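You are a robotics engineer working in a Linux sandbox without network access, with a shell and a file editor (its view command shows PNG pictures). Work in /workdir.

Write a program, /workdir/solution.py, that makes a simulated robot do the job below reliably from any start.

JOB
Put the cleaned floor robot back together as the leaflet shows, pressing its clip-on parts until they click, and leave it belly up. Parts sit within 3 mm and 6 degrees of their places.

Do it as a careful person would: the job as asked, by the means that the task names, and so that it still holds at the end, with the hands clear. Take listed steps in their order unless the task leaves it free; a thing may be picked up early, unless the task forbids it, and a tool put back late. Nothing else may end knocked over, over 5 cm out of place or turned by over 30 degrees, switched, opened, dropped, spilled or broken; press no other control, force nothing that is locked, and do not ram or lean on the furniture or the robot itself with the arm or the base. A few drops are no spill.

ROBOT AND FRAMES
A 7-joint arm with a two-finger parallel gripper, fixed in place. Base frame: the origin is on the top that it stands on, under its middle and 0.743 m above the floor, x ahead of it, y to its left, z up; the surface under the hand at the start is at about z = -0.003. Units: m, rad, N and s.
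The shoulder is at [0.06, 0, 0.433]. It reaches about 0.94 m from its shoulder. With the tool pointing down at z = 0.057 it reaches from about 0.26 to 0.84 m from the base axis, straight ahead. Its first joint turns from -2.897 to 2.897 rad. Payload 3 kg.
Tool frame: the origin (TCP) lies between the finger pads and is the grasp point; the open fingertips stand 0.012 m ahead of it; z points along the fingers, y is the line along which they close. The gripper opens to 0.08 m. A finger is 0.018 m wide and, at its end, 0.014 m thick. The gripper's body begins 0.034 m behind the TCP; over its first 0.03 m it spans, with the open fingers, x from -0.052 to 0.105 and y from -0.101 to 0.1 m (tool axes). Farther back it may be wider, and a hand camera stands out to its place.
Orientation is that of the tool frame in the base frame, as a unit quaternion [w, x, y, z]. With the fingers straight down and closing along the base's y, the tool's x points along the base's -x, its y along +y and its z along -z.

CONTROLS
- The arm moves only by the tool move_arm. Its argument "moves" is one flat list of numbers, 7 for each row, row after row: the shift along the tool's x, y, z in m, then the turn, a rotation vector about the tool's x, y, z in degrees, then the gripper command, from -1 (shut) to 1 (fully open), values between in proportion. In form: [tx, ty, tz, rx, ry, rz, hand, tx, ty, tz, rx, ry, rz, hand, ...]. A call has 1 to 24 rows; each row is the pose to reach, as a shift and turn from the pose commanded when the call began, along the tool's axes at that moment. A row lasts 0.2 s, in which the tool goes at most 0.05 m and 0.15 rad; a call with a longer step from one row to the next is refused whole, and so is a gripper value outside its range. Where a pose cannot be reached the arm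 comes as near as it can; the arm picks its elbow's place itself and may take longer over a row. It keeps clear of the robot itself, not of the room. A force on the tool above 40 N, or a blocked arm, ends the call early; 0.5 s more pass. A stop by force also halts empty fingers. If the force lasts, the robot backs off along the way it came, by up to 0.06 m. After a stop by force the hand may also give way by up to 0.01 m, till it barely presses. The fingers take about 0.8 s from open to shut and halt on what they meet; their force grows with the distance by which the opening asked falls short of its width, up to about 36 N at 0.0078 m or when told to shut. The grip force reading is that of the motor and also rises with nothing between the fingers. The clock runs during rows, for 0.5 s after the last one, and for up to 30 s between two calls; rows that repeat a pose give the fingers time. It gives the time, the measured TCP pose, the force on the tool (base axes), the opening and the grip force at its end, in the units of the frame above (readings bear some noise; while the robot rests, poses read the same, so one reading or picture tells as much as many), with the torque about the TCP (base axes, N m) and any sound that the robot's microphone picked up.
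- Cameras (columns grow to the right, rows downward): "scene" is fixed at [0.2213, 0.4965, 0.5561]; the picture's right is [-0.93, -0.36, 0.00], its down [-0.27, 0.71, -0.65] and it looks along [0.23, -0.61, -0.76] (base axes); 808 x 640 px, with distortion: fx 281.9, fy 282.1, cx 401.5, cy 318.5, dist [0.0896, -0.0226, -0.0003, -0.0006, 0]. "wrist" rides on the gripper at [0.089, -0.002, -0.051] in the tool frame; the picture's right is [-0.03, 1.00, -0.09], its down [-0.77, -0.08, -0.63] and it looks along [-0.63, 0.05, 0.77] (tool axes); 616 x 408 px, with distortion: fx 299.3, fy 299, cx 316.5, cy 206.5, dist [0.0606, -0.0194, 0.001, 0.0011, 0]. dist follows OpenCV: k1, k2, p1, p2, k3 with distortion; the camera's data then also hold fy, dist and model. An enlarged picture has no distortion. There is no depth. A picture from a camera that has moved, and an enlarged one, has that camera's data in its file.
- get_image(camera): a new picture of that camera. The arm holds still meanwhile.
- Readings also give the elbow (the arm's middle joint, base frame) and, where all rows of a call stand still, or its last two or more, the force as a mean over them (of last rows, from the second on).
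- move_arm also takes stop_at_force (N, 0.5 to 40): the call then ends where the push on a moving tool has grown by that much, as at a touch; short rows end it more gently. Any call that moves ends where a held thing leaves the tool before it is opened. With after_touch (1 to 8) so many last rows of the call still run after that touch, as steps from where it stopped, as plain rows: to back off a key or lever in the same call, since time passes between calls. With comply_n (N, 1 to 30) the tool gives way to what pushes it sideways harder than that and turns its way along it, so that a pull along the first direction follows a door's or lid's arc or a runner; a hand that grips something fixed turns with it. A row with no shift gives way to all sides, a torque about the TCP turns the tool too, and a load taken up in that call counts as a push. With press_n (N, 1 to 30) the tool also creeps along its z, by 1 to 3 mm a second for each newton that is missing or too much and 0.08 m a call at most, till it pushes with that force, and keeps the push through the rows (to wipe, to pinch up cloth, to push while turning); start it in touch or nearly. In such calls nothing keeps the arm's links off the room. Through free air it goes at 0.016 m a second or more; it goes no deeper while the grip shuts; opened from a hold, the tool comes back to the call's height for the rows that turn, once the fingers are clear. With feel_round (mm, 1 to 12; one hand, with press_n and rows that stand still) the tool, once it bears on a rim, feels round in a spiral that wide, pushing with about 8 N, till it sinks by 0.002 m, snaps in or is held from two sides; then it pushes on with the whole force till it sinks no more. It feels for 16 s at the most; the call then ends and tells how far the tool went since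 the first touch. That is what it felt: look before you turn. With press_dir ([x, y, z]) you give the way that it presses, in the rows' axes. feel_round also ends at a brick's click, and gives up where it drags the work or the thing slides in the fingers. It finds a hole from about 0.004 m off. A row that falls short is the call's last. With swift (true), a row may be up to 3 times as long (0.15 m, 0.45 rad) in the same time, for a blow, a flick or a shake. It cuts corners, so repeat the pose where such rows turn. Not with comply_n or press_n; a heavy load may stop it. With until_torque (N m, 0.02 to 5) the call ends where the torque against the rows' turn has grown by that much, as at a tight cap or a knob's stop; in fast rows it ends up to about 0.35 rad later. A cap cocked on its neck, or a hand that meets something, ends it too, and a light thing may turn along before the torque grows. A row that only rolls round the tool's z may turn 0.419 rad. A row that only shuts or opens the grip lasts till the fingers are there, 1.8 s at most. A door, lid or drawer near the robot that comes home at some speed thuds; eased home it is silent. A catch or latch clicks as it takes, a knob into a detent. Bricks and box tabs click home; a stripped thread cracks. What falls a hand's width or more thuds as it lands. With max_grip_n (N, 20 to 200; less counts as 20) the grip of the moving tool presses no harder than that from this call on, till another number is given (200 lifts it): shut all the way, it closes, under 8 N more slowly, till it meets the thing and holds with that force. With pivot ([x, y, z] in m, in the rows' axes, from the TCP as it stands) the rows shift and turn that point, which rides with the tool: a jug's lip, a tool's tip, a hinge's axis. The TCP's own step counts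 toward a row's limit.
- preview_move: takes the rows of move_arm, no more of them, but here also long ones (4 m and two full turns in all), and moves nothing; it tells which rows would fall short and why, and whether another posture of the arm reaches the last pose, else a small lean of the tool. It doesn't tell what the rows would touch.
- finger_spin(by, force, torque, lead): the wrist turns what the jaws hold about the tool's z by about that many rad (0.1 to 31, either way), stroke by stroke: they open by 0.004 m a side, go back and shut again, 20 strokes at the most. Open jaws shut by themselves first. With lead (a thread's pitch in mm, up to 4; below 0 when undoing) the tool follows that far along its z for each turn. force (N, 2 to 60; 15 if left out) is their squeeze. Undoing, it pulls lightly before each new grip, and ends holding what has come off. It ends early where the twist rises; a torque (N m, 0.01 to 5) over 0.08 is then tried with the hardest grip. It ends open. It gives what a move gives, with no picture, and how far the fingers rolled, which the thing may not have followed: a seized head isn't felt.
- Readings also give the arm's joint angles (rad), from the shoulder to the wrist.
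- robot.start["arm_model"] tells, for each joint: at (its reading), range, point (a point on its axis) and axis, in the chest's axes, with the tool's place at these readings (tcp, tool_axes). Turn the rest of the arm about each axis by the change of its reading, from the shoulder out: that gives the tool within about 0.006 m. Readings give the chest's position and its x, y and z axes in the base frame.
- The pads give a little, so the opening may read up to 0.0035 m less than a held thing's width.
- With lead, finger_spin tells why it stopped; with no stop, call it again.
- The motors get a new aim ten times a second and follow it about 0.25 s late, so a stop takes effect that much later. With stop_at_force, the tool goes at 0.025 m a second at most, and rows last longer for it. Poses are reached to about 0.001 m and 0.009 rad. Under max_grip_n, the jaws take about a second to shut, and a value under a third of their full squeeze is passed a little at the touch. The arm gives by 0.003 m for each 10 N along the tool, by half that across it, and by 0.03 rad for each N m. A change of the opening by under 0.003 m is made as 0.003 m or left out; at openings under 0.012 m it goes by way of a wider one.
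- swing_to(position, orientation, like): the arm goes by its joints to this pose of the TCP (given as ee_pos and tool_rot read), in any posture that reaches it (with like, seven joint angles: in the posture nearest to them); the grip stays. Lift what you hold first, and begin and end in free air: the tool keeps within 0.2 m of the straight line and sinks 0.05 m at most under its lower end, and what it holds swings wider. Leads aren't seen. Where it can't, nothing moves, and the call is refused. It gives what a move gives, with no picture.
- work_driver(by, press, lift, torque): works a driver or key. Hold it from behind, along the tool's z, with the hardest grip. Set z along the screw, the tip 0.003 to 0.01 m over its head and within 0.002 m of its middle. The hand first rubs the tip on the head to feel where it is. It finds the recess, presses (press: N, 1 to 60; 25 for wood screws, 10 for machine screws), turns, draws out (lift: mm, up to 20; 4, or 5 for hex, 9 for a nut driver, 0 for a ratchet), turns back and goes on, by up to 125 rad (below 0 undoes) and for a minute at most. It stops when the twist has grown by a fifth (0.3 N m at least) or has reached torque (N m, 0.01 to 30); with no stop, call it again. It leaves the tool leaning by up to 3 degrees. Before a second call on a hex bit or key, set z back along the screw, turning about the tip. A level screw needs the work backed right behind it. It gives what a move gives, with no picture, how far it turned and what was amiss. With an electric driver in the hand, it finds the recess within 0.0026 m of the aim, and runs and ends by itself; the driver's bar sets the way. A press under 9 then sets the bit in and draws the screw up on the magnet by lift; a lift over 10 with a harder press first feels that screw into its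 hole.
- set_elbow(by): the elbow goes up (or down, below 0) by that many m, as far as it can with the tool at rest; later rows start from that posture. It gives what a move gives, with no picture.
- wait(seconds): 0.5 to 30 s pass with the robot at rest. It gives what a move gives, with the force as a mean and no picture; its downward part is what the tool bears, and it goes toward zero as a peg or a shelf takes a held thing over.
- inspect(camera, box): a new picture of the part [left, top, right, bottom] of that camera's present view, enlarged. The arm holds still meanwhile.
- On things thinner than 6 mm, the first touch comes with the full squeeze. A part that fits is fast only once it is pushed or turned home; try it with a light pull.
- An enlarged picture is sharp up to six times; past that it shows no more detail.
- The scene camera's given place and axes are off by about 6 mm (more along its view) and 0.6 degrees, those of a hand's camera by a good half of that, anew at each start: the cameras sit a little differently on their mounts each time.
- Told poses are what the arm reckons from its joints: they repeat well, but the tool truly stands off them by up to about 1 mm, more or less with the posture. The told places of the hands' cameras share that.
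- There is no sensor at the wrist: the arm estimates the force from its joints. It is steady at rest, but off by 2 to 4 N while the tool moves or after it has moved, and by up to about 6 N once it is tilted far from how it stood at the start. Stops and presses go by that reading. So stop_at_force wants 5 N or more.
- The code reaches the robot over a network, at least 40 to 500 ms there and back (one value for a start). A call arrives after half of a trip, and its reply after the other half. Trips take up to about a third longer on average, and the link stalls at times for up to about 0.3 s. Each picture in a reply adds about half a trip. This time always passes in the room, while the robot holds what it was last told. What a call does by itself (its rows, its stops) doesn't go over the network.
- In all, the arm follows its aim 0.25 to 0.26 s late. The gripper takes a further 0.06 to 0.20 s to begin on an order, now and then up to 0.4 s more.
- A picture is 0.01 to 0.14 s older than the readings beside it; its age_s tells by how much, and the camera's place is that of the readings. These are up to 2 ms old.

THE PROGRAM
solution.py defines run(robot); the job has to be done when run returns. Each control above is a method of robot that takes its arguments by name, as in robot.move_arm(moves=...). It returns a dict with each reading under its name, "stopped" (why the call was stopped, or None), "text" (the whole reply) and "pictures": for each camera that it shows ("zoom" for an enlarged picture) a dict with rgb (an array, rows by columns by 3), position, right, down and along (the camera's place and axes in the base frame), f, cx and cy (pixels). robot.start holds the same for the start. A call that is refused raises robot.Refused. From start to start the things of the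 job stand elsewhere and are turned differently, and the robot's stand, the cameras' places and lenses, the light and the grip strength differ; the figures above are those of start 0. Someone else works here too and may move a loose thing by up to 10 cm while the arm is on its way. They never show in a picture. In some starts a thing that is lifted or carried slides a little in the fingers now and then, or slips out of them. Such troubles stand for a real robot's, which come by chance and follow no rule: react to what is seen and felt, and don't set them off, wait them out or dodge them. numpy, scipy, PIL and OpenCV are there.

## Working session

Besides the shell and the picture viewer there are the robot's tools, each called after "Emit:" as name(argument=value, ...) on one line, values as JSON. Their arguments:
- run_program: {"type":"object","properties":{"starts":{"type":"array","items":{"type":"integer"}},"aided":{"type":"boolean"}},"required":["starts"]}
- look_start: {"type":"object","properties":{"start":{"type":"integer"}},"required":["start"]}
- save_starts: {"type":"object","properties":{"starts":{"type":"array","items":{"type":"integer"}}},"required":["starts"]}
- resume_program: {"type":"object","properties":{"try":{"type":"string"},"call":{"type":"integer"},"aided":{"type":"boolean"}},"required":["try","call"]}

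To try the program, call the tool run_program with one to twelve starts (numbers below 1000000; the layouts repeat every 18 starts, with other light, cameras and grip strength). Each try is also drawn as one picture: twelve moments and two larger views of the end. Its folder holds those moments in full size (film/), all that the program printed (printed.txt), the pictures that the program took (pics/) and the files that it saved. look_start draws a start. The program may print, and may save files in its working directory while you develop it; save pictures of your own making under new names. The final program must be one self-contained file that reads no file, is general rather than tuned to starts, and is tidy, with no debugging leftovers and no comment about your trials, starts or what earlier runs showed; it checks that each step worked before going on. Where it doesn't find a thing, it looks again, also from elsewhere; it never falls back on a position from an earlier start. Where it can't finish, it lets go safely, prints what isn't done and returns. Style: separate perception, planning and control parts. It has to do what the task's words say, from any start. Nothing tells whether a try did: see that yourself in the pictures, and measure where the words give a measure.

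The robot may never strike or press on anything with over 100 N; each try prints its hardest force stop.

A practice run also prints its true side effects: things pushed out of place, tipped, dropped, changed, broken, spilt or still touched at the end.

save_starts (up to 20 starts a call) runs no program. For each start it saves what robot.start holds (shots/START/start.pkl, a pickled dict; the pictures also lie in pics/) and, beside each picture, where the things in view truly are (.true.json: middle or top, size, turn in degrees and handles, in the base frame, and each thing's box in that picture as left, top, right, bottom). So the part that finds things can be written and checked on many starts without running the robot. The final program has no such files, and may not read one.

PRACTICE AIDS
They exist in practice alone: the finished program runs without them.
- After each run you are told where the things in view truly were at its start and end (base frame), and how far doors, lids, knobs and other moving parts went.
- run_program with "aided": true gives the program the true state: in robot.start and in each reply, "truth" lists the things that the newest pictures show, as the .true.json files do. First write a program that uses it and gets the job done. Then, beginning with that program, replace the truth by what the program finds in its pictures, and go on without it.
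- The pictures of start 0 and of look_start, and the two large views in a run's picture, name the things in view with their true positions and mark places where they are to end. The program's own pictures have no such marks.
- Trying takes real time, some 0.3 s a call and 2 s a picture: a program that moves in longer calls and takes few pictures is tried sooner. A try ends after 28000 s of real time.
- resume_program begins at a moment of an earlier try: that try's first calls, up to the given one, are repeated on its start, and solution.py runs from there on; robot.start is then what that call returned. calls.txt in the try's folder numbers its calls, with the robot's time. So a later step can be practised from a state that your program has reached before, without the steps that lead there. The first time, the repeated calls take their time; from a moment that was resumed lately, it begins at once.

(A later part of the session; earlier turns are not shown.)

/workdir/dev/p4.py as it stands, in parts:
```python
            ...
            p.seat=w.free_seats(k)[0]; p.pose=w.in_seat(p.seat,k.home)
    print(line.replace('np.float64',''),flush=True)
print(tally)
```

Emit:
run_program(starts=[12,55,57,62,72,77,78,79,81,83,88,89], aided=true)

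```text
start 12: the program did not end by itself; ended at 208 s after 152 calls; force stops 0; side effects: none; picture: runs/029_start12/film.png
truly, at the start (base frame, m): floor robot body middle [0.47, 0.052, 0.044], turned -125.0 degrees; battery pack middle [0.182, -0.138, 0.025], turned 70.0 degrees; brush roller middle [0.681, 0.297, 0.022], turned -126.0 degrees; dust box middle [0.643, 0.47, 0.029], turned -91.0 degrees; mesh screen middle [0.382, -0.192, 0.015], turned 37.0 degrees; pleated filter middle [0.295, -0.302, 0.015], turned -127.0 degrees; battery cover middle [0.172, -0.262, 0.014], turned -45.0 degrees; brush guard middle [0.814, 0.213, 0.017], turned -163.0 degrees; axle clip middle [0.583, 0.323, 0.015], turned 14.0 degrees; wheel module middle [0.559, 0.219, 0.039], turned 61.0 degrees; side brush middle [0.482, 0.333, 0.014], turned 43.0 degrees; axle clip middle [0.563, 0.385, 0.015], turned 169.0 degrees; wheel module middle [0.32, -0.091, 0.039], turned 29.0 degrees; ball caster middle [0.494, 0.397, 0.022], turned 10.0 degrees; mop plate middle [0.392, -0.294, 0.014], turned 48.0 degrees; orange t-shirt middle [0.321, -0.61, 0.042], its own corners (two of the hem, then the upper outer ends) [[0.289, -0.673, 0.0], [0.411, -0.501, 0.007], [0.402, -0.603, 0.0], [0.371, -0.628, -0.001]], the middle of its top edge [0.42, -0.597, 0.0], 14% lying open
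truly, at the end (base frame, m): floor robot body middle [0.47, 0.052, 0.044], turned -125.0 degrees; battery pack middle [0.182, -0.138, 0.025], turned 70.0 degrees; brush roller middle [0.681, 0.297, 0.022], turned -126.0 degrees; dust box middle [0.643, 0.47, 0.029], turned -91.0 degrees; mesh screen middle [0.382, -0.192, 0.015], turned 37.0 degrees; pleated filter middle [0.295, -0.302, 0.015], turned -127.0 degrees; battery cover middle [0.172, -0.262, 0.014], turned -45.0 degrees; brush guard middle [0.814, 0.213, 0.017], turned -163.0 degrees; axle clip middle [0.583, 0.323, 0.015], turned 14.0 degrees; wheel module middle [0.559, 0.219, 0.039], turned 61.0 degrees; side brush middle [0.482, 0.333, 0.014], turned 43.0 degrees; axle clip middle [0.563, 0.385, 0.015], turned 169.0 degrees; wheel module middle [0.32, -0.091, 0.039], turned 29.0 degrees; ball caster middle [0.494, 0.397, 0.022], turned 10.0 degrees; mop plate middle [0.392, -0.294, 0.014], turned 48.0 degrees; leaflet middle [0.734, -0.087, 0.131], turned -126.0 degrees

start 55: the program ran to its end; ended at 1190 s after 698 calls; force stops 0; side effects: none; picture: runs/029_start55/film.png
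truly, at the start (base frame, m): floor robot body middle [0.459, -0.126, 0.04], turned -159.0 degrees; battery pack middle [0.184, -0.124, 0.021], turned -78.0 degrees; brush roller middle [0.891, 0.154, 0.01], turned 116.0 degrees; dust box middle [0.714, 0.215, 0.025], turned 180.0 degrees; mesh screen middle [0.276, -0.294, 0.011], turned 29.0 degrees; pleated filter middle [0.086, -0.387, 0.008], turned 111.0 degrees; battery cover middle [0.068, -0.212, 0.01], turned 118.0 degrees; brush guard middle [0.816, -0.051, 0.014], turned -23.0 degrees; axle clip middle [0.54, 0.274, 0.003], turned 59.0 degrees; wheel module middle [0.616, 0.026, 0.035], turned 49.0 degrees; side brush middle [0.564, 0.137, 0.01], turned 151.0 degrees; axle clip middle [0.78, 0.148, 0.011], turned 170.0 degrees; wheel module middle [0.289, -0.197, 0.035], turned 35.0 degrees; side brush middle [0.199, -0.26, 0.01], turned 6.0 degrees; ball caster middle [0.728, 0.133, 0.018], turned 78.0 degrees; mop plate middle [0.256, -0.448, 0.009], turned 177.0 degrees
truly, at the end (base frame, m): floor robot body middle [0.46, -0.126, 0.04], turned -159.0 degrees; brush roller middle [0.465, -0.138, 0.057], turned -159.0 degrees; dust box middle [0.488, -0.202, 0.054], turned -159.0 degrees; pleated filter middle [0.487, -0.201, 0.079], turned -159.0 degrees; battery cover middle [0.435, -0.062, 0.072], turned 21.0 degrees; brush guard middle [0.464, -0.137, 0.076], turned -159.0 degrees; axle clip middle [0.379, -0.17, 0.071], turned 21.0 degrees; wheel module middle [0.58, -0.094, 0.057], turned 21.0 degrees; side brush middle [0.333, -0.076, 0.077], turned -40.0 degrees; axle clip middle [0.549, -0.105, 0.071], turned -161.0 degrees; wheel module middle [0.348, -0.181, 0.056], turned 21.0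 degrees; side brush middle [0.524, 0.018, 0.077], turned 81.0 degrees; ball caster middle [0.416, -0.01, 0.071], turned 129.0 degrees; mop plate middle [0.505, -0.245, 0.075], turned -159.0 degrees; service mat middle [0.464, -0.107, 0.001], turned -150.0 degrees; leaflet middle [0.639, -0.356, 0.127], turned -151.0 degrees
All parts are home.

start 57: the program ran to its end; ended at 1017 s after 571 calls; force stops 0; side effects: none; picture: runs/029_start57/film.png
truly, at the start (base frame, m): floor robot body middle [0.452, 0.403, 0.04], turned 141.0 degrees; battery pack middle [0.274, 0.632, 0.022], turned 177.0 degrees; brush roller middle [0.71, 0.235, 0.019], turned 14.0 degrees; dust box middle [0.829, 0.344, 0.026], turned -43.0 degrees; mesh screen middle [0.203, 0.469, 0.013], turned -39.0 degrees; pleated filter middle [0.036, 0.564, 0.012], turned 92.0 degrees; battery cover middle [0.09, 0.692, 0.01], turned 4.0 degrees; brush guard middle [0.668, 0.092, 0.015], turned -70.0 degrees; axle clip middle [0.823, 0.275, 0.013], turned 89.0 degrees; wheel module middle [0.621, 0.322, 0.035], turned -26.0 degrees; side brush middle [0.704, 0.403, 0.012], turned -60.0 degrees; axle clip middle [0.855, 0.19, 0.005], turned 132.0 degrees; wheel module middle [0.287, 0.503, 0.035], turned 140.0 degrees; side brush middle [0.209, 0.551, 0.012], turned -24.0 degrees; ball caster middle [0.679, 0.334, 0.02], turned -3.0 degrees; mop plate middle [0.062, 0.423, 0.01], turned -39.0 degrees
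truly, at the end (base frame, m): floor robot body middle [0.454, 0.401, 0.04], turned 142.0 degrees; brush roller middle [0.447, 0.392, 0.057], turned 142.0 degrees; dust box middle [0.407, 0.341, 0.054], turned 142.0 degrees; pleated filter middle [0.408, 0.341, 0.078], turned -38.0 degrees; battery cover middle [0.495, 0.452, 0.071], turned -38.0 degrees; brush guard middle [0.447, 0.392, 0.074], turned -38.0 degrees; axle clip middle [0.516, 0.338, 0.07], turned -38.0 degrees; wheel module middle [0.54, 0.319, 0.056], turned -38.0 degrees; side brush middle [0.586, 0.421, 0.076], turned 142.0 degrees; axle clip middle [0.379, 0.446, 0.07], turned 142.0 degrees; wheel module middle [0.355, 0.465, 0.056], turned 142.0 degrees; side brush middle [0.445, 0.544, 0.076], turned 22.0 degrees; ball caster middle [0.528, 0.494, 0.07], turned -105.0 degrees; mop plate middle [0.379, 0.306, 0.074], turned 142.0 degrees; service mat middle [0.442, 0.416, 0.003], turned 150.0 degrees
pleated filter: it slipped out of the fingers
All parts are home.

start 62: the program ran to its end; ended at 1109 s after 571 calls; force stops 0; side effects: none; picture: runs/029_start62/film.png
truly, at the start (base frame, m): floor robot body middle [0.38, 0.065, 0.043], turned -87.0 degrees; battery pack middle [0.236, -0.21, 0.024], turned -132.0 degrees; brush roller middle [0.431, 0.41, 0.021], turned -95.0 degrees; dust box middle [0.381, 0.564, 0.025], turned -155.0 degrees; mesh screen middle [0.422, -0.184, 0.014], turned 76.0 degrees; pleated filter middle [0.377, -0.371, 0.014], turned 152.0 degrees; battery cover middle [0.228, -0.332, 0.013], turned -132.0 degrees; brush guard middle [0.563, 0.441, 0.017], turned -125.0 degrees; axle clip middle [0.275, 0.455, 0.014],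 turned 62.0 degrees; wheel module middle [0.367, 0.267, 0.038], turned 116.0 degrees; side brush middle [0.258, 0.324, 0.013], turned -146.0 degrees; axle clip middle [0.264, 0.404, 0.014], turned 111.0 degrees; wheel module middle [0.338, -0.13, 0.038], turned 77.0 degrees; side brush middle [0.32, -0.218, 0.013], turned 144.0 degrees; ball caster middle [0.147, 0.356, 0.013], turned -103.0 degrees; mop plate middle [0.506, -0.246, 0.013], turned 103.0 degrees
truly, at the end (base frame, m): floor robot body middle [0.381, 0.065, 0.043], turned -87.0 degrees; brush roller middle [0.393, 0.066, 0.061], turned -87.0 degrees; dust box middle [0.462, 0.07, 0.058], turned -87.0 degrees; pleated filter middle [0.462, 0.07, 0.083], turned -87.0 degrees; battery cover middle [0.311, 0.061, 0.075], turned -87.0 degrees; brush guard middle [0.392, 0.066, 0.079], turned -87.0 degrees; axle clip middle [0.387, 0.158, 0.074], turned 93.0 degrees; wheel module middle [0.385, 0.191, 0.06], turned 93.0 degrees; side brush middle [0.281, 0.173, 0.081], turned 33.0 degrees; axle clip middle [0.398, -0.026, 0.074], turned -87.0 degrees; wheel module middle [0.4, -0.059, 0.06], turned 93.0 degrees; side brush middle [0.293, -0.042, 0.081], turned 33.0 degrees; ball caster middle [0.255, 0.058, 0.075], turned -5.0 degrees; mop plate middle [0.509, 0.072, 0.079], turned 94.0 degrees; service mat middle [0.368, 0.077, 0.004], turned -95.0 degrees; leaflet middle [0.692, 0.083, 0.13], turned -93.0 degrees
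battery cover: it slipped out of the fingers
mop plate: it slipped out of the fingers
All parts are home.

start 72: the program ran to its end; ended at 966 s after 475 calls; force stops 0; side effects: none; picture: runs/029_start72/film.png
truly, at the start (base frame, m): floor robot body middle [0.36, -0.066, 0.042], turned -104.0 degrees; battery pack middle [0.142, -0.341, 0.023], turned -88.0 degrees; brush roller middle [0.436, 0.285, 0.02], turned -101.0 degrees; dust box middle [0.251, 0.36, 0.027], turned 92.0 degrees; mesh screen middle [0.369, -0.314, 0.013], turned 74.0 degrees; pleated filter middle [0.273, -0.498, 0.013], turned 73.0 degrees; battery cover middle [0.119, -0.445, 0.012], turned 148.0 degrees; brush guard middle [0.531, 0.272, 0.015], turned -80.0 degrees; axle clip middle [0.322, 0.283, 0.013], turned 91.0 degrees; wheel module middle [0.356, 0.151, 0.036], turned -128.0 degrees; side brush middle [0.279, 0.201, 0.012], turned 47.0 degrees; axle clip middle [0.331, 0.388, 0.013], turned 87.0 degrees; wheel module middle [0.297, -0.247, 0.036], turned -133.0 degrees; side brush middle [0.282, -0.337, 0.012], turned -7.0 degrees; ball caster middle [0.358, 0.248, 0.02], turned 102.0 degrees; mop plate middle [0.435, -0.384, 0.012], turned -93.0 degrees
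truly, at the end (base frame, m): floor robot body middle [0.36, -0.066, 0.042], turned -104.0 degrees; brush roller middle [0.371, -0.067, 0.058], turned -104.0 degrees; dust box middle [0.437, -0.085, 0.056], turned 76.0 degrees; pleated filter middle [0.437, -0.084, 0.08], turned -104.0 degrees; battery cover middle [0.294, -0.05, 0.073], turned 77.0 degrees; brush guard middle [0.371, -0.069, 0.077], turned -104.0 degrees; axle clip middle [0.393, 0.019, 0.072], turned 76.0 degrees; wheel module middle [0.4, 0.05, 0.058], turned -104.0 degrees; side brush middle [0.284, 0.049, 0.078], turned -104.0 degrees; axle clip middle [0.35, -0.156, 0.072], turned -104.0 degrees; wheel module middle [0.343, -0.187, 0.058], turned -104.0 degrees; side brush middle [0.235, -0.154, 0.078], turned -103.0 degrees; ball caster middle [0.24, -0.037, 0.072], turned 171.0 degrees; mop plate middle [0.482, -0.095, 0.076], turned -104.0 degrees; service mat middle [0.342, -0.058, 0.003], turned -101.0 degrees; leaflet middle [0.676, -0.027, 0.129], turned -101.0 degrees
All parts are home.

start 77: the program ran to its end; ended at 967 s after 538 calls; force stops 0; side effects: none; picture: runs/029_start77/film.png
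truly, at the start (base frame, m): floor robot body middle [0.369, 0.126, 0.039], turned -79.0 degrees; battery pack middle [0.475, -0.33, 0.017], turned 93.0 degrees; brush roller middle [0.352, 0.453, 0.017], turned -84.0 degrees; dust box middle [0.189, 0.501, 0.024], turned 70.0 degrees; mesh screen middle [0.453, -0.082, 0.011], turned 90.0 degrees; pleated filter middle [0.34, -0.334, 0.008], turned -7.0 degrees; battery cover middle [0.281, -0.249, 0.009], turned 99.0 degrees; brush guard middle [0.485, 0.522, 0.013], turned -143.0 degrees; axle clip middle [0.246, 0.441, 0.011], turned 24.0 degrees; wheel module middle [0.312, 0.326, 0.034], turned 70.0 degrees; side brush middle [0.195, 0.359, 0.01], turned 36.0 degrees; axle clip middle [0.055, 0.355, 0.003], turned 8.0 degrees; wheel module middle [0.352, -0.069, 0.034], turned 103.0 degrees; side brush middle [0.358, -0.143, 0.01], turned 120.0 degrees; ball caster middle [0.256, 0.599, 0.01], turned 80.0 degrees; mop plate middle [0.532, -0.157, 0.01], turned 95.0 degrees
truly, at the end (base frame, m): floor robot body middle [0.37, 0.126, 0.039], turned -79.0 degrees; brush roller middle [0.381, 0.129, 0.056], turned -79.0 degrees; dust box middle [0.447, 0.141, 0.053], turned 101.0 degrees; pleated filter middle [0.448, 0.141, 0.077], turned 101.0 degrees; battery cover middle [0.304, 0.113, 0.07], turned 101.0 degrees; brush guard middle [0.381, 0.128, 0.073], turned 101.0 degrees; axle clip middle [0.364, 0.216, 0.069], turned 101.0 degrees; wheel module middle [0.358, 0.247, 0.055], turned 101.0 degrees; side brush middle [0.242, 0.212, 0.075], turned 161.0 degrees; axle clip middle [0.398, 0.041, 0.069], turned -79.0 degrees; wheel module middle [0.404, 0.01, 0.055], turned -79.0 degrees; side brush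 middle [0.3, 0.013, 0.075], turned 41.0 degrees; ball caster middle [0.25, 0.103, 0.069], turned 169.0 degrees; mop plate middle [0.491, 0.15, 0.073], turned 101.0 degrees; service mat middle [0.354, 0.126, 0.001], turned -84.0 degrees; leaflet middle [0.657, 0.222, 0.127], turned -85.0 degrees
dust box: it slipped out of the fingers
All parts are home.

start 78: the program ran to its end; ended at 930 s after 553 calls; force stops 0; side effects: none; picture: runs/029_start78/film.png
truly, at the start (base frame, m): floor robot body middle [0.364, 0.072, 0.038], turned -94.0 degrees; battery pack middle [0.235, -0.134, 0.019], turned 81.0 degrees; brush roller middle [0.484, 0.505, 0.015], turned 78.0 degrees; dust box middle [0.265, 0.493, 0.023], turned -134.0 degrees; mesh screen middle [0.427, -0.153, 0.009], turned 83.0 degrees; pleated filter middle [0.39, -0.304, 0.008], turned -66.0 degrees; battery cover middle [0.191, -0.352, 0.007], turned -131.0 degrees; brush guard middle [0.597, 0.42, 0.008], turned -97.0 degrees; axle clip middle [0.363, 0.558, 0.001], turned -138.0 degrees; wheel module middle [0.369, 0.257, 0.032], turned 92.0 degrees; side brush middle [0.329, 0.327, 0.008], turned -50.0 degrees; axle clip middle [0.354, 0.486, 0.009], turned -51.0 degrees; wheel module middle [0.34, -0.131, 0.032], turned 85.0 degrees; side brush middle [0.322, -0.212, 0.008], turned 119.0 degrees; ball caster middle [0.329, 0.413, 0.016], turned -122.0 degrees; mop plate middle [0.498, -0.239, 0.008], turned -90.0 degrees
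truly, at the end (base frame, m): floor robot body middle [0.365, 0.072, 0.038], turned -94.0 degrees; brush roller middle [0.376, 0.071, 0.054], turned -94.0 degrees; dust box middle [0.444, 0.067, 0.052], turned -94.0 degrees; pleated filter middle [0.444, 0.067, 0.076], turned 86.0 degrees; battery cover middle [0.297, 0.077, 0.069], turned -94.0 degrees; brush guard middle [0.376, 0.072, 0.073], turned -94.0 degrees; axle clip middle [0.37, -0.019, 0.068], turned -94.0 degrees; wheel module middle [0.368, -0.05, 0.054], turned -94.0 degrees; side brush middle [0.262, 0.19, 0.074], turned 146.0 degrees; axle clip middle [0.383, 0.162, 0.068], turned -94.0 degrees; wheel module middle [0.385, 0.194, 0.054], turned 86.0 degrees; side brush middle [0.267, -0.02, 0.074], turned 26.0 degrees; ball caster middle [0.242, 0.081, 0.069], turned -37.0 degrees; mop plate middle [0.49, 0.064, 0.072], turned -94.0 degrees; service mat middle [0.364, 0.072, -0.001], turned -94.0 degrees; leaflet middle [0.671, 0.091, 0.125], turned -96.0 degrees
dust box: it slipped out of the fingers
All parts are home.

start 79: the program ran to its end; ended at 1025 s after 542 calls; force stops 0; side effects: none; picture: runs/029_start79/film.png
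truly, at the start (base frame, m): floor robot body middle [0.403, 0.101, 0.037], turned -96.0 degrees; battery pack middle [0.22, -0.104, 0.018], turned -126.0 degrees; brush roller middle [0.538, 0.516, 0.015], turned -81.0 degrees; dust box middle [0.335, 0.496, 0.022], turned -157.0 degrees; mesh screen middle [0.422, -0.119, 0.009], turned 51.0 degrees; pleated filter middle [0.363, -0.259, 0.008], turned -12.0 degrees; battery cover middle [0.189, -0.284, 0.007], turned 19.0 degrees; brush guard middle [0.639, 0.437, 0.011], turned 118.0 degrees; axle clip middle [0.337, 0.557, 0.009], turned 35.0 degrees; wheel module middle [0.44, 0.296, 0.032], turned -112.0 degrees; side brush middle [0.315, 0.362, 0.008], turned -172.0 degrees; axle clip middle [0.466, 0.594, 0.001], turned 1.0 degrees; wheel module middle [0.341, -0.097, 0.032], turned 87.0 degrees; side brush middle [0.314, -0.184, 0.008], turned -49.0 degrees; ball caster middle [0.436, 0.361, 0.016], turned 44.0 degrees; mop plate middle [0.468, -0.267, 0.008], turned -83.0 degrees
truly, at the end (base frame, m): floor robot body middle [0.403, 0.101, 0.037], turned -96.0 degrees; brush roller middle [0.415, 0.102, 0.054], turned -96.0 degrees; dust box middle [0.482, 0.094, 0.051], turned -96.0 degrees; pleated filter middle [0.482, 0.093, 0.076], turned 84.0 degrees; battery cover middle [0.337, 0.109, 0.068], turned -96.0 degrees; brush guard middle [0.415, 0.1, 0.072], turned 84.0 degrees; axle clip middle [0.424, 0.189, 0.067], turned 84.0 degrees; wheel module middle [0.428, 0.22, 0.053], turned -96.0 degrees; side brush middle [0.292, -0.002, 0.073], turned -96.0 degrees; axle clip middle [0.405, 0.012, 0.067], turned 84.0 degrees; wheel module middle [0.402, -0.02, 0.053], turned -96.0 degrees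; side brush middle [0.325, 0.219, 0.073], turned 24.0 degrees; ball caster middle [0.282, 0.114, 0.068], turned 168.0 degrees; mop plate middle [0.526, 0.088, 0.071], turned -96.0 degrees; service mat middle [0.392, 0.109, -0.001], turned -103.0 degrees; leaflet middle [0.72, 0.119, 0.125], turned -103.0 degrees
All parts are home.

start 81: the program ran to its end; ended at 1263 s after 689 calls; force stops 0; side effects: none; picture: runs/029_start81/film.png
truly, at the start (base frame, m): floor robot body middle [0.375, -0.304, 0.04], turned -180.0 degrees; battery pack middle [0.138, -0.204, 0.022], turned 18.0 degrees; brush roller middle [0.713, -0.298, 0.019], turned -175.0 degrees; dust box middle [0.846, -0.195, 0.022], turned -108.0 degrees; mesh screen middle [0.163, -0.388, 0.012], turned 8.0 degrees; pleated filter middle [0.025, -0.402, 0.012], turned 8.0 degrees; battery cover middle [0.099, -0.287, 0.011], turned -166.0 degrees; brush guard middle [0.744, -0.414, 0.015], turned -13.0 degrees; axle clip middle [0.633, -0.03, 0.005], turned 63.0 degrees; wheel module middle [0.578, -0.253, 0.035], turned -7.0 degrees; side brush middle [0.608, -0.149, 0.011], turned 22.0 degrees; axle clip middle [0.696, -0.168, 0.012], turned 172.0 degrees; wheel module middle [0.199, -0.308, 0.035], turned 10.0 degrees; side brush middle [-0.046, -0.264, 0.011], turned 139.0 degrees; ball caster middle [0.632, -0.221, 0.019], turned 171.0 degrees; mop plate middle [0.038, -0.455, 0.011], turned -172.0 degrees
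truly, at the end (base frame, m): floor robot body middle [0.371, -0.308, 0.04], turned -179.0 degrees; brush roller middle [0.372, -0.319, 0.057], turned -179.0 degrees; dust box middle [0.372, -0.386, 0.054], turned -179.0 degrees; pleated filter middle [0.372, -0.386, 0.078], turned -179.0 degrees; battery cover middle [0.37, -0.242, 0.071], turned -179.0 degrees; brush guard middle [0.371, -0.319, 0.075], turned -179.0 degrees; axle clip middle [0.282, -0.32, 0.07], turned 1.0 degrees; wheel module middle [0.49, -0.318, 0.056], turned 1.0 degrees; side brush middle [0.477, -0.199, 0.076], turned 60.0 degrees; axle clip middle [0.459, -0.318, 0.07], turned -179.0 degrees; wheel module middle [0.251, -0.321, 0.056], turned 1.0 degrees; side brush middle [0.272, -0.22, 0.076], turned -59.0 degrees; ball caster middle [0.369, -0.187, 0.07], turned -167.0 degrees; mop plate middle [0.372, -0.43, 0.074], turned 1.0 degrees; service mat middle [0.389, -0.3, 0.003], turned -175.0 degrees; leaflet middle [0.43, -0.62, 0.129], turned 180.0 degrees
battery pack: it slipped out of the fingers
battery pack: it has moved
pleated filter: it slipped out of the fingers
All parts are home.

start 83: the program ran to its end; ended at 1060 s after 542 calls; force stops 1, the hardest at 44 N; side effects: none; picture: runs/029_start83/film.png
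truly, at the start (base frame, m): floor robot body middle [0.374, 0.09, 0.04], turned -88.0 degrees; battery pack middle [0.243, -0.143, 0.021], turned 104.0 degrees; brush roller middle [0.408, 0.406, 0.018], turned -92.0 degrees; dust box middle [0.245, 0.472, 0.025], turned -140.0 degrees; mesh screen middle [0.44, -0.165, 0.011], turned 72.0 degrees; pleated filter middle [0.366, -0.336, 0.01], turned -147.0 degrees; battery cover middle [0.199, -0.352, 0.009], turned 21.0 degrees; brush guard middle [0.511, 0.425, 0.013], turned 79.0 degrees; axle clip middle [0.154, 0.321, 0.003], turned -91.0 degrees; wheel module middle [0.354, 0.282, 0.034], turned 99.0 degrees; side brush middle [0.239, 0.337, 0.01], turned 64.0 degrees; axle clip middle [0.355, 0.541, 0.003], turned 111.0 degrees; wheel module middle [0.347, -0.125, 0.034], turned 85.0 degrees; side brush middle [0.335, -0.194, 0.01], turned 159.0 degrees; ball caster middle [0.259, 0.409, 0.018], turned -134.0 degrees; mop plate middle [0.499, -0.264, 0.01], turned 88.0 degrees
truly, at the end (base frame, m): floor robot body middle [0.374, 0.09, 0.04], turned -88.0 degrees; brush roller middle [0.385, 0.091, 0.057], turned -88.0 degrees; dust box middle [0.454, 0.092, 0.054], turned -88.0 degrees; pleated filter middle [0.454, 0.092, 0.079], turned -88.0 degrees; battery cover middle [0.306, 0.088, 0.071], turned -88.0 degrees; brush guard middle [0.386, 0.091, 0.075], turned 92.0 degrees; axle clip middle [0.383, 0.181, 0.07], turned 92.0 degrees; wheel module middle [0.382, 0.214, 0.056], turned 92.0 degrees; side brush middle [0.269, 0.181, 0.076], turned -88.0 degrees; axle clip middle [0.389, 0.0, 0.07], turned -88.0 degrees; wheel module middle [0.39, -0.032, 0.056], turned 92.0 degrees; side brush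 middle [0.285, -0.013, 0.076], turned 32.0 degrees; ball caster middle [0.25, 0.086, 0.071], turned -21.0 degrees; mop plate middle [0.5, 0.094, 0.075], turned -88.0 degrees; service mat middle [0.368, 0.075, 0.001], turned -92.0 degrees; leaflet middle [0.684, 0.084, 0.127], turned -90.0 degrees
mop plate: it slipped out of the fingers
All parts are home.

start 88: the program ran to its end; ended at 912 s after 511 calls; force stops 0; side effects: none; picture: runs/029_start88/film.png
truly, at the start (base frame, m): floor robot body middle [0.361, 0.077, 0.039], turned -86.0 degrees; battery pack middle [0.259, -0.152, 0.021], turned 95.0 degrees; brush roller middle [0.411, 0.307, 0.019], turned -174.0 degrees; dust box middle [0.187, 0.455, 0.025], turned -65.0 degrees; mesh screen middle [0.445, -0.182, 0.012], turned 111.0 degrees; pleated filter middle [0.463, -0.384, 0.008], turned -157.0 degrees; battery cover middle [0.281, -0.361, 0.011], turned -85.0 degrees; brush guard middle [0.437, 0.445, 0.014], turned 141.0 degrees; axle clip middle [0.174, 0.352, 0.012], turned -152.0 degrees; wheel module middle [0.346, 0.248, 0.034], turned 86.0 degrees; side brush middle [0.263, 0.312, 0.011], turned -178.0 degrees; axle clip middle [0.264, 0.406, 0.012], turned 180.0 degrees; wheel module middle [0.38, -0.109, 0.034], turned 104.0 degrees; side brush middle [0.371, -0.255, 0.011], turned -123.0 degrees; ball caster middle [0.055, 0.284, 0.011], turned 108.0 degrees; mop plate middle [0.515, -0.224, 0.011], turned -91.0 degrees
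truly, at the end (base frame, m): floor robot body middle [0.36, 0.076, 0.039], turned -87.0 degrees; brush roller middle [0.371, 0.077, 0.055], turned -87.0 degrees; dust box middle [0.436, 0.08, 0.053], turned -87.0 degrees; pleated filter middle [0.436, 0.08, 0.076], turned -87.0 degrees; battery cover middle [0.295, 0.072, 0.069], turned -87.0 degrees; brush guard middle [0.371, 0.076, 0.073], turned 93.0 degrees; axle clip middle [0.376, -0.01, 0.068], turned 93.0 degrees; wheel module middle [0.364, 0.193, 0.055], turned 93.0 degrees; side brush middle [0.249, 0.175, 0.074], turned 153.0 degrees; axle clip middle [0.366, 0.162, 0.068], turned -87.0 degrees; wheel module middle [0.378, -0.04, 0.055], turned 93.0 degrees; side brush middle [0.26, -0.025, 0.074], turned 154.0 degrees; ball caster middle [0.243, 0.069, 0.069], turned 56.0 degrees; mop plate middle [0.479, 0.083, 0.072], turned 94.0 degrees; service mat middle [0.358, 0.06, 0.003], turned -84.0 degrees; leaflet middle [0.686, 0.147, 0.129], turned -84.0 degrees
All parts are home.

start 89: the program ran to its end; ended at 889 s after 525 calls; force stops 0; side effects: none; picture: runs/029_start89/film.png
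truly, at the start (base frame, m): floor robot body middle [0.474, 0.015, 0.041], turned -133.0 degrees; battery pack middle [0.111, -0.171, 0.022], turned 13.0 degrees; brush roller middle [0.729, 0.241, 0.019], turned -133.0 degrees; dust box middle [0.674, 0.411, 0.026], turned -56.0 degrees; mesh screen middle [0.377, -0.211, 0.012], turned -169.0 degrees; pleated filter middle [0.257, -0.309, 0.011], turned 68.0 degrees; battery cover middle [0.094, -0.266, 0.009], turned -28.0 degrees; brush guard middle [0.782, 0.197, 0.014], turned 45.0 degrees; axle clip middle [0.605, 0.401, 0.012], turned 110.0 degrees; wheel module middle [0.616, 0.172, 0.036], turned -157.0 degrees; side brush middle [0.571, 0.298, 0.011], turned -83.0 degrees; axle clip middle [0.452, 0.324, 0.004], turned 170.0 degrees; wheel module middle [0.343, -0.124, 0.036], turned -125.0 degrees; side brush middle [0.239, -0.181, 0.011], turned 48.0 degrees; ball caster middle [0.545, 0.381, 0.015], turned 123.0 degrees; mop plate middle [0.337, -0.329, 0.011], turned -132.0 degrees
truly, at the end (base frame, m): floor robot body middle [0.475, 0.015, 0.041], turned -133.0 degrees; brush roller middle [0.484, 0.007, 0.059], turned -133.0 degrees; dust box middle [0.535, -0.041, 0.056], turned -133.0 degrees; pleated filter middle [0.535, -0.041, 0.081], turned -133.0 degrees; battery cover middle [0.424, 0.063, 0.073], turned 47.0 degrees; brush guard middle [0.483, 0.007, 0.077], turned 47.0 degrees; axle clip middle [0.42, -0.061, 0.072], turned 47.0 degrees; wheel module middle [0.57, 0.098, 0.058], turned -133.0 degrees; side brush middle [0.317, -0.001, 0.079], turned -133.0 degrees; axle clip middle [0.547, 0.074, 0.072], turned -133.0 degrees; wheel module middle [0.397, -0.085, 0.058],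 turned -133.0 degrees; side brush middle [0.465, 0.156, 0.079], turned -133.0 degrees; ball caster middle [0.382, 0.102, 0.073], turned 69.0 degrees; mop plate middle [0.568, -0.073, 0.077], turned 47.0 degrees; service mat middle [0.474, 0.015, 0.002], turned -133.0 degrees; leaflet middle [0.733, -0.18, 0.127], turned -136.0 degrees
All parts are home.
```

```bash
cd /workdir; ./lg 029_start12 . 200 | tail -50; tail -5 runs/029_start12/calls.txt; cat runs/029_start12/printed.txt; ls runs/029_start12 | head -30; for s in 55 57 62 72 77 78 79 81 83 88 89; do ./lg 029_start$s 'real time'; done
```

```text
7 4: body 0.941 1 1 
39 29: calibrated 0.945 0.983 <0 -1.1 5.5|-0.4 -0.4 0.2> <470.1 51.8 6.5|0 0 -125.1> 20 
44 35: spotted brush guard 0.915 {-0.4 1.1 -4.5|0 t4} 
44 35: spotted side brush 0.882 {-2.0 1.5 -3.4|-1 t2} 
44 35: spotted ball caster 0.881 {-0.6 1.1 -2.9|11 t1} 
44 35: spotted dust box 0.908 {-1.2 0.2 -3.8|0 t1} 
50 51: spotted battery pack 0.976 {1.8 1.3 -4.0|-0 t2} 
50 51: spotted battery cover 0.97 {-0.3 -0.7 -2.0|0 t1} 
50 51: spotted mesh screen 0.96 {0.3 -0.5 -0.7|-0 t2} 
50 51: spotted pleated filter 0.961 {0 0 -0.2|-1 t1} 
50 51: spotted mop plate 0.922 {0.4 0 -0.2|1 t7} 
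50 51: spotted side brush 0.884 {-1.4 1.2 -3.1|-0 t1} 
61 66: spotted axle clip 0.947 {1.2 0.7 -2.3|0 t1} 
61 66: spotted axle clip 0.963 {-1.1 -1.4 -2.5|0 t1} 
89 94: doubtful wheel module 0.832 {-1.5 4.2 -4.7|1 t4} 
92 101: examined wheel module 0.84 0.951 1 {-0.6 -0.1 -0.1|-0 t0}  #1
92 101: doubtful wheel module 0.813 {65.1 170.4 -3.1|-49 t2} 
100 116: examined wheel module 0.475 0.476 0.818 {73.3 166.9 0|-67 t0}  #2
100 116: doubtful brush roller 0.716 {-0.7 0.9 -1.9|177 t1} 
105 127: examined brush roller 0.805 0.805 1 {0 0.5 1.1|178 t0}  #3
105 127: doubtful wheel module 0.655 {46.0 -266.2 0.9|-62 t3} 
107 134: examined wheel module 0.494 0.801 0.834 {43.9 -258.1 -0.3|-62 t0}  #4
107 134: doubtful wheel module 0.623 {92.6 264.5 -4.8|61 t3} 
123 174: examined wheel module 0.619 0.619 0.744 {71.1 170.3 -6.2|-66 t5}  #5
148 207.1 s swing_to
149 207.2 s inspect
150 207.2 s inspect
151 207.4 s inspect
152 207.6 s inspect
calls.txt
film
film.png
fit001.jpg
fit002.jpg
fit003.jpg
fit004.jpg
fit005.jpg
log.txt
pics
printed.txt
solution.py
696 1190: real time 2002 cpu 270.6 
571 1016: real time 1856 cpu 296.9 
564 1108: real time 1858 cpu 320.4 
470 965: real time 1722 cpu 198.1 
531 967: real time 1726 cpu 251.2 
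547 930: real time 1780 cpu 247.1 
535 1025: real time 1744 cpu 220.6 
686 1262: real time 2172 cpu 400.4 
535 1059: real time 1870 cpu 278.7 
510 911: real time 1741 cpu 218 
522 888: real time 1685 cpu 212.7 
```

```bash
cd /workdir && cat dev/rep.py; ./lg 028_start12 . 160 | head -32; python3 -c "
import cv2,glob
for f in sorted(glob.glob('runs/029_start12/pics/*_zoom.png'))[-3:]: print(cv2.imread(f).shape)
print(len(glob.glob('runs/029_start12/pics/*_zoom.png')))"; free -g; cat /sys/fs/cgroup/memory.max; df -h /workdir | tail -1
```

```text
class Ed:
    def __init__(s,f): s.f=f; s.s=open(f).read()
    def __call__(s,a,b):
        assert s.s.count(a)==1,(s.s.count(a),a)
        s.s=s.s.replace(a,b); open(s.f,'w').write(s.s)
    def between(s,a,b,t):
        i=s.s.index(a); j=s.s.index(b,i+1) if b else len(s.s)
        s.s=s.s[:i]+t+s.s[j:]; open(s.f,'w').write(s.s)
7 4: body 0.943 1 1 
39 30: calibrated 0.944 0.984 <-0.3 -0.8 4.9|-0.5 -0.4 0.1> <470.3 51.9 7.1|0 0 -125.0> 20 
44 36: spotted brush guard 0.917 {-1.3 0.9 -4.1|0 t4} 
44 36: spotted side brush 0.887 {-2.4 1.1 -3.0|-0 t3} 
44 36: spotted ball caster 0.882 {-0.8 0.9 -2.4|-5 t1} 
44 36: spotted dust box 0.904 {-1.3 0.1 -3.0|1 t1} 
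50 52: spotted battery pack 0.974 {1.7 1.2 -3.3|-0 t2} 
50 52: spotted battery cover 0.97 {0.2 -0.5 -1.3|0 t1} 
50 52: spotted mesh screen 0.96 {0.8 -0.4 0|0 t1} 
50 52: spotted pleated filter 0.961 {-0.3 0.5 0.5|-0 t0} 
50 52: spotted mop plate 0.923 {1.0 -0.3 0.5|1 t7} 
55 61: spotted side brush 0.86 {-1.4 -1.0 -1.7|0 t1} 
61 70: spotted axle clip 0.938 {1.6 0.6 -1.8|0 t1} 
61 70: spotted axle clip 0.958 {-1.4 -1.6 -2.0|0 t1} 
61 70: spotted wheel module 0.883 {0.5 0 -3.3|0 t1} 
89 98: doubtful wheel module 0.845 {-1.9 4.0 -4.4|1 t4} 
92 103: examined wheel module 0.85 0.964 1 {-0.8 -0.4 0.4|-0 t0}  #1
92 103: doubtful brush roller 0.717 {-1.2 0.3 -1.3|178 t1} 
95 108: examined brush roller 0.865 0.927 0.996 {-0.3 -1.5 1.5|180 t0}  #2
95 108: surveyed 15 1 
95 108: ---- checkpoint 
100 121: examined battery pack 0.927 0.93 0.979 {0.7 -1.4 -0.5|0 t0}  #3
104 134: grasp battery pack 1.64 0 False 0.0748 0.08 
108 141: confirm 0.844 0.87 1 {0.3 -0.9 -0.3|0 t0}  #4
111 146: gripped 0.0745 0.0748 [0.7 -0.4 6.8] 
113 147: in hand 0.983 0.888 <-0.2 0 0.3|-0.2 0.7 0> {-0.1 -1.7 -0.1|0 t0}  #5
118 160:   > stopped in row 6: touch 
118 160: set down <-0.5 0.1 0.9|-0.1 -0.3 0> [-1.2 -2.9 1.8] 
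120 162: ---- checkpoint 
122 164: examined battery pack 0.975 0.975 1 {0.9 0 -0.2|0 t0}  #6
122 164: grasp battery pack 0.102 0 True 0.0748 0.08 
124 167: confirm 0.955 0.967 0.954 {1.0 -0.2 -0.1|0 t0}  #7
(411, 616, 3)
(411, 616, 3)
(411, 616, 3)
97
               total        used        free      shared  buff/cache   available
Mem:               3           0           3           0           0           3
Swap:              0           0           0
/dev/vda        252G  7.2G   74G   9% /cat: /sys/fs/cgroup/memory.max: No such file or directory
```

View /workdir/runs/029_start12/film.png

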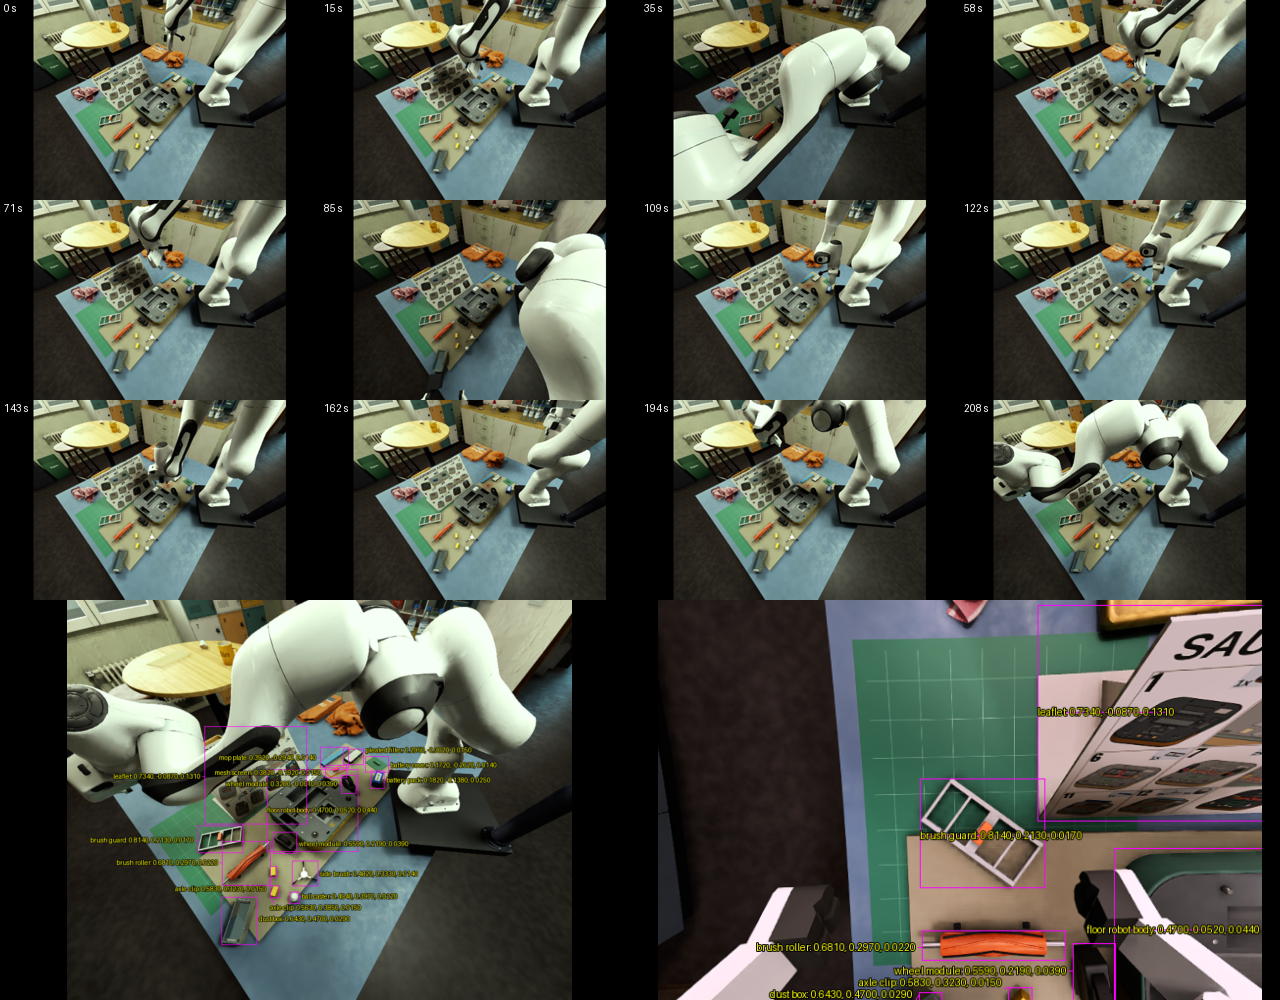

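```bash
cd /workdir && grep -H leaflet runs/028_start12/log.txt runs/029_*/log.txt | cut -c6-120; sed -n 40,92p runs/029_start12/calls.txt | awk '{printf "%s:%s ", $1, substr($4,1,2)}'
```

```text
028_start12/log.txt:12 8: leaflet 1.17 <-44.9 202.0 -3.5|-0.4 -0.1 -0.5> 
029_start12/log.txt:12 8: leaflet 1.16 <-44.8 201.6 -2.6|-0.5 -0.1 -0.5> 
029_start55/log.txt:11 8: leaflet 1.23 <-79.1 184.5 -6.1|-0.4 -0.1 7.9> 
029_start57/log.txt:11 11: leaflet 1.16 <-53.7 200.6 -0.7|0.8 0.1 9.6> 
029_start62/log.txt:11 8: leaflet 1.07 <-6.9 220.2 -14.1|-0.4 -0.0 -5.9> 
029_start72/log.txt:13 12: leaflet 1.15 <-105.0 204.7 -7.4|-0.5 -0.0 2.9> 
029_start77/log.txt:11 8: leaflet 0.932 <-49.7 206.2 -9.2|0.8 0.5 -5.7> 
029_start78/log.txt:12 7: leaflet 0.98 <-38.1 208.3 -0.4|-0.2 -0.1 -1.6> 
029_start79/log.txt:11 9: leaflet 1.11 <-62.5 218.5 -4.1|1.3 0.4 -7.0> 
029_start81/log.txt:11 8: leaflet 1.15 <-58.5 198.7 17.5|-0.3 -0.1 -0.3> 
029_start83/log.txt:12 9: leaflet 1.09 <18.4 211.7 4.1|-0.1 -0.2 -2.2> 
029_start88/log.txt:11 7: leaflet 1.12 <-43.5 236.6 -8.7|1.2 0.3 2.2> 
029_start89/log.txt:11 7: leaflet 1.17 <-43.5 220.9 2.8|-0.5 -0.1 -2.7> 
40:sw 41:in 42:in 43:in 44:in 45:sw 46:sw 47:in 48:in 49:in 50:in 51:sw 52:in 53:in 54:in 55:in 56:sw 57:sw 58:in 59:in 60:in 61:in 62:sw 63:in 64:in 65:in 66:in 67:sw 68:in 69:in 70:in 71:in 72:sw 73:in 74:in 75:in 76:in 77:sw 78:sw 79:in 80:in 81:in 82:in 83:sw 84:sw 85:sw 86:in 87:in 88:in 89:in 90:sw 91:sw 92:in 
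```

View /workdir/v.png

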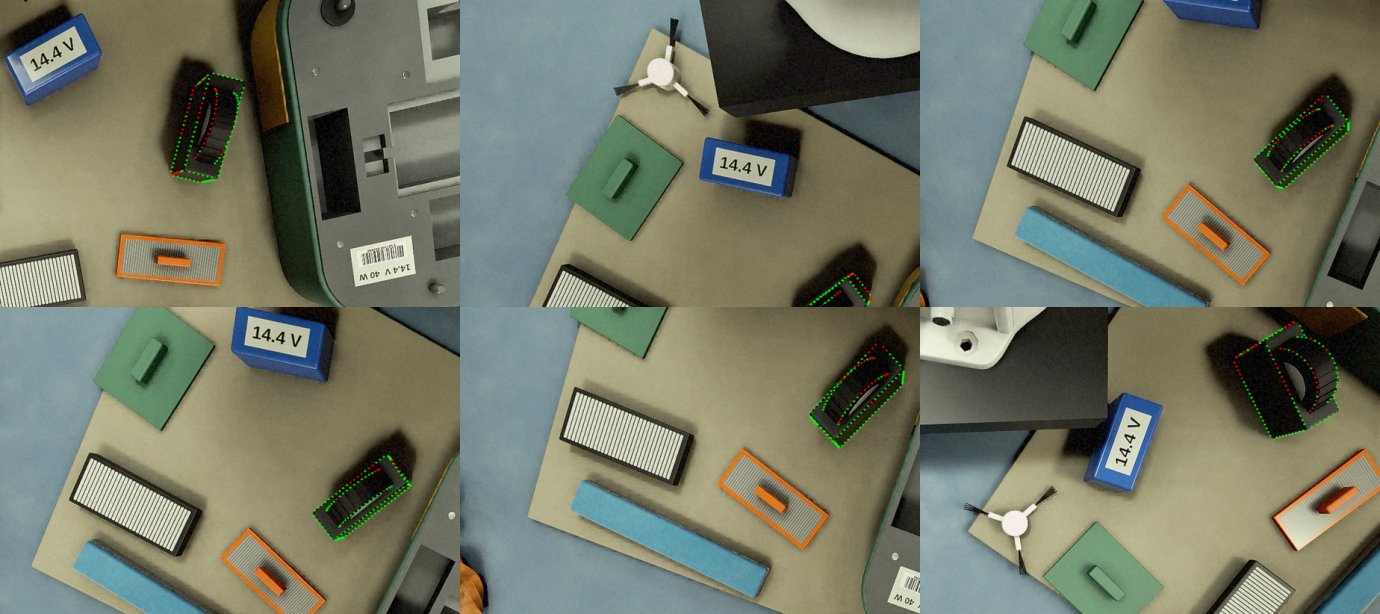

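```bash
cd /workdir && sed -i 's/wheel=min(w.loose/wheel=max(w.loose/' dev/s1.py && python3 dev/s1.py | sed 's/np.float64//g'
```

```text
True
44 [0.64 0.41 0.02] 0.84 0.79 1.0 rank [(14, 11)] [((0.53), 96), ((0.55), 285), ((0.55), 269), ((0.59), 259)]
61 [0.67 0.2  0.02] 1.0 0.92 0.92 rank [(0, 5), (1, 15)] [((0.9), 1), ((0.56), 17), ((0.56), 25)]
66 [ 0.43 -0.08  0.02] 0.69 0.94 1.0 rank [] [((0.55), 577)]
71 [ 0.4  -0.05  0.02] 0.66 0.93 1.0 rank [] []
76 [ 0.47 -0.11  0.02] 0.4 0.95 1.0 rank [] [((0.57), 556), ((0.54), 361), ((0.52), 342), ((0.56), 578)]
135 [0.27 0.37 0.02] 1.0 0.98 0.82 rank [(2, 4)] [((0.68), 29), ((0.58), 45), ((0.91), 2), ((0.56), 251), ((0.55), 233)]
180.052
```

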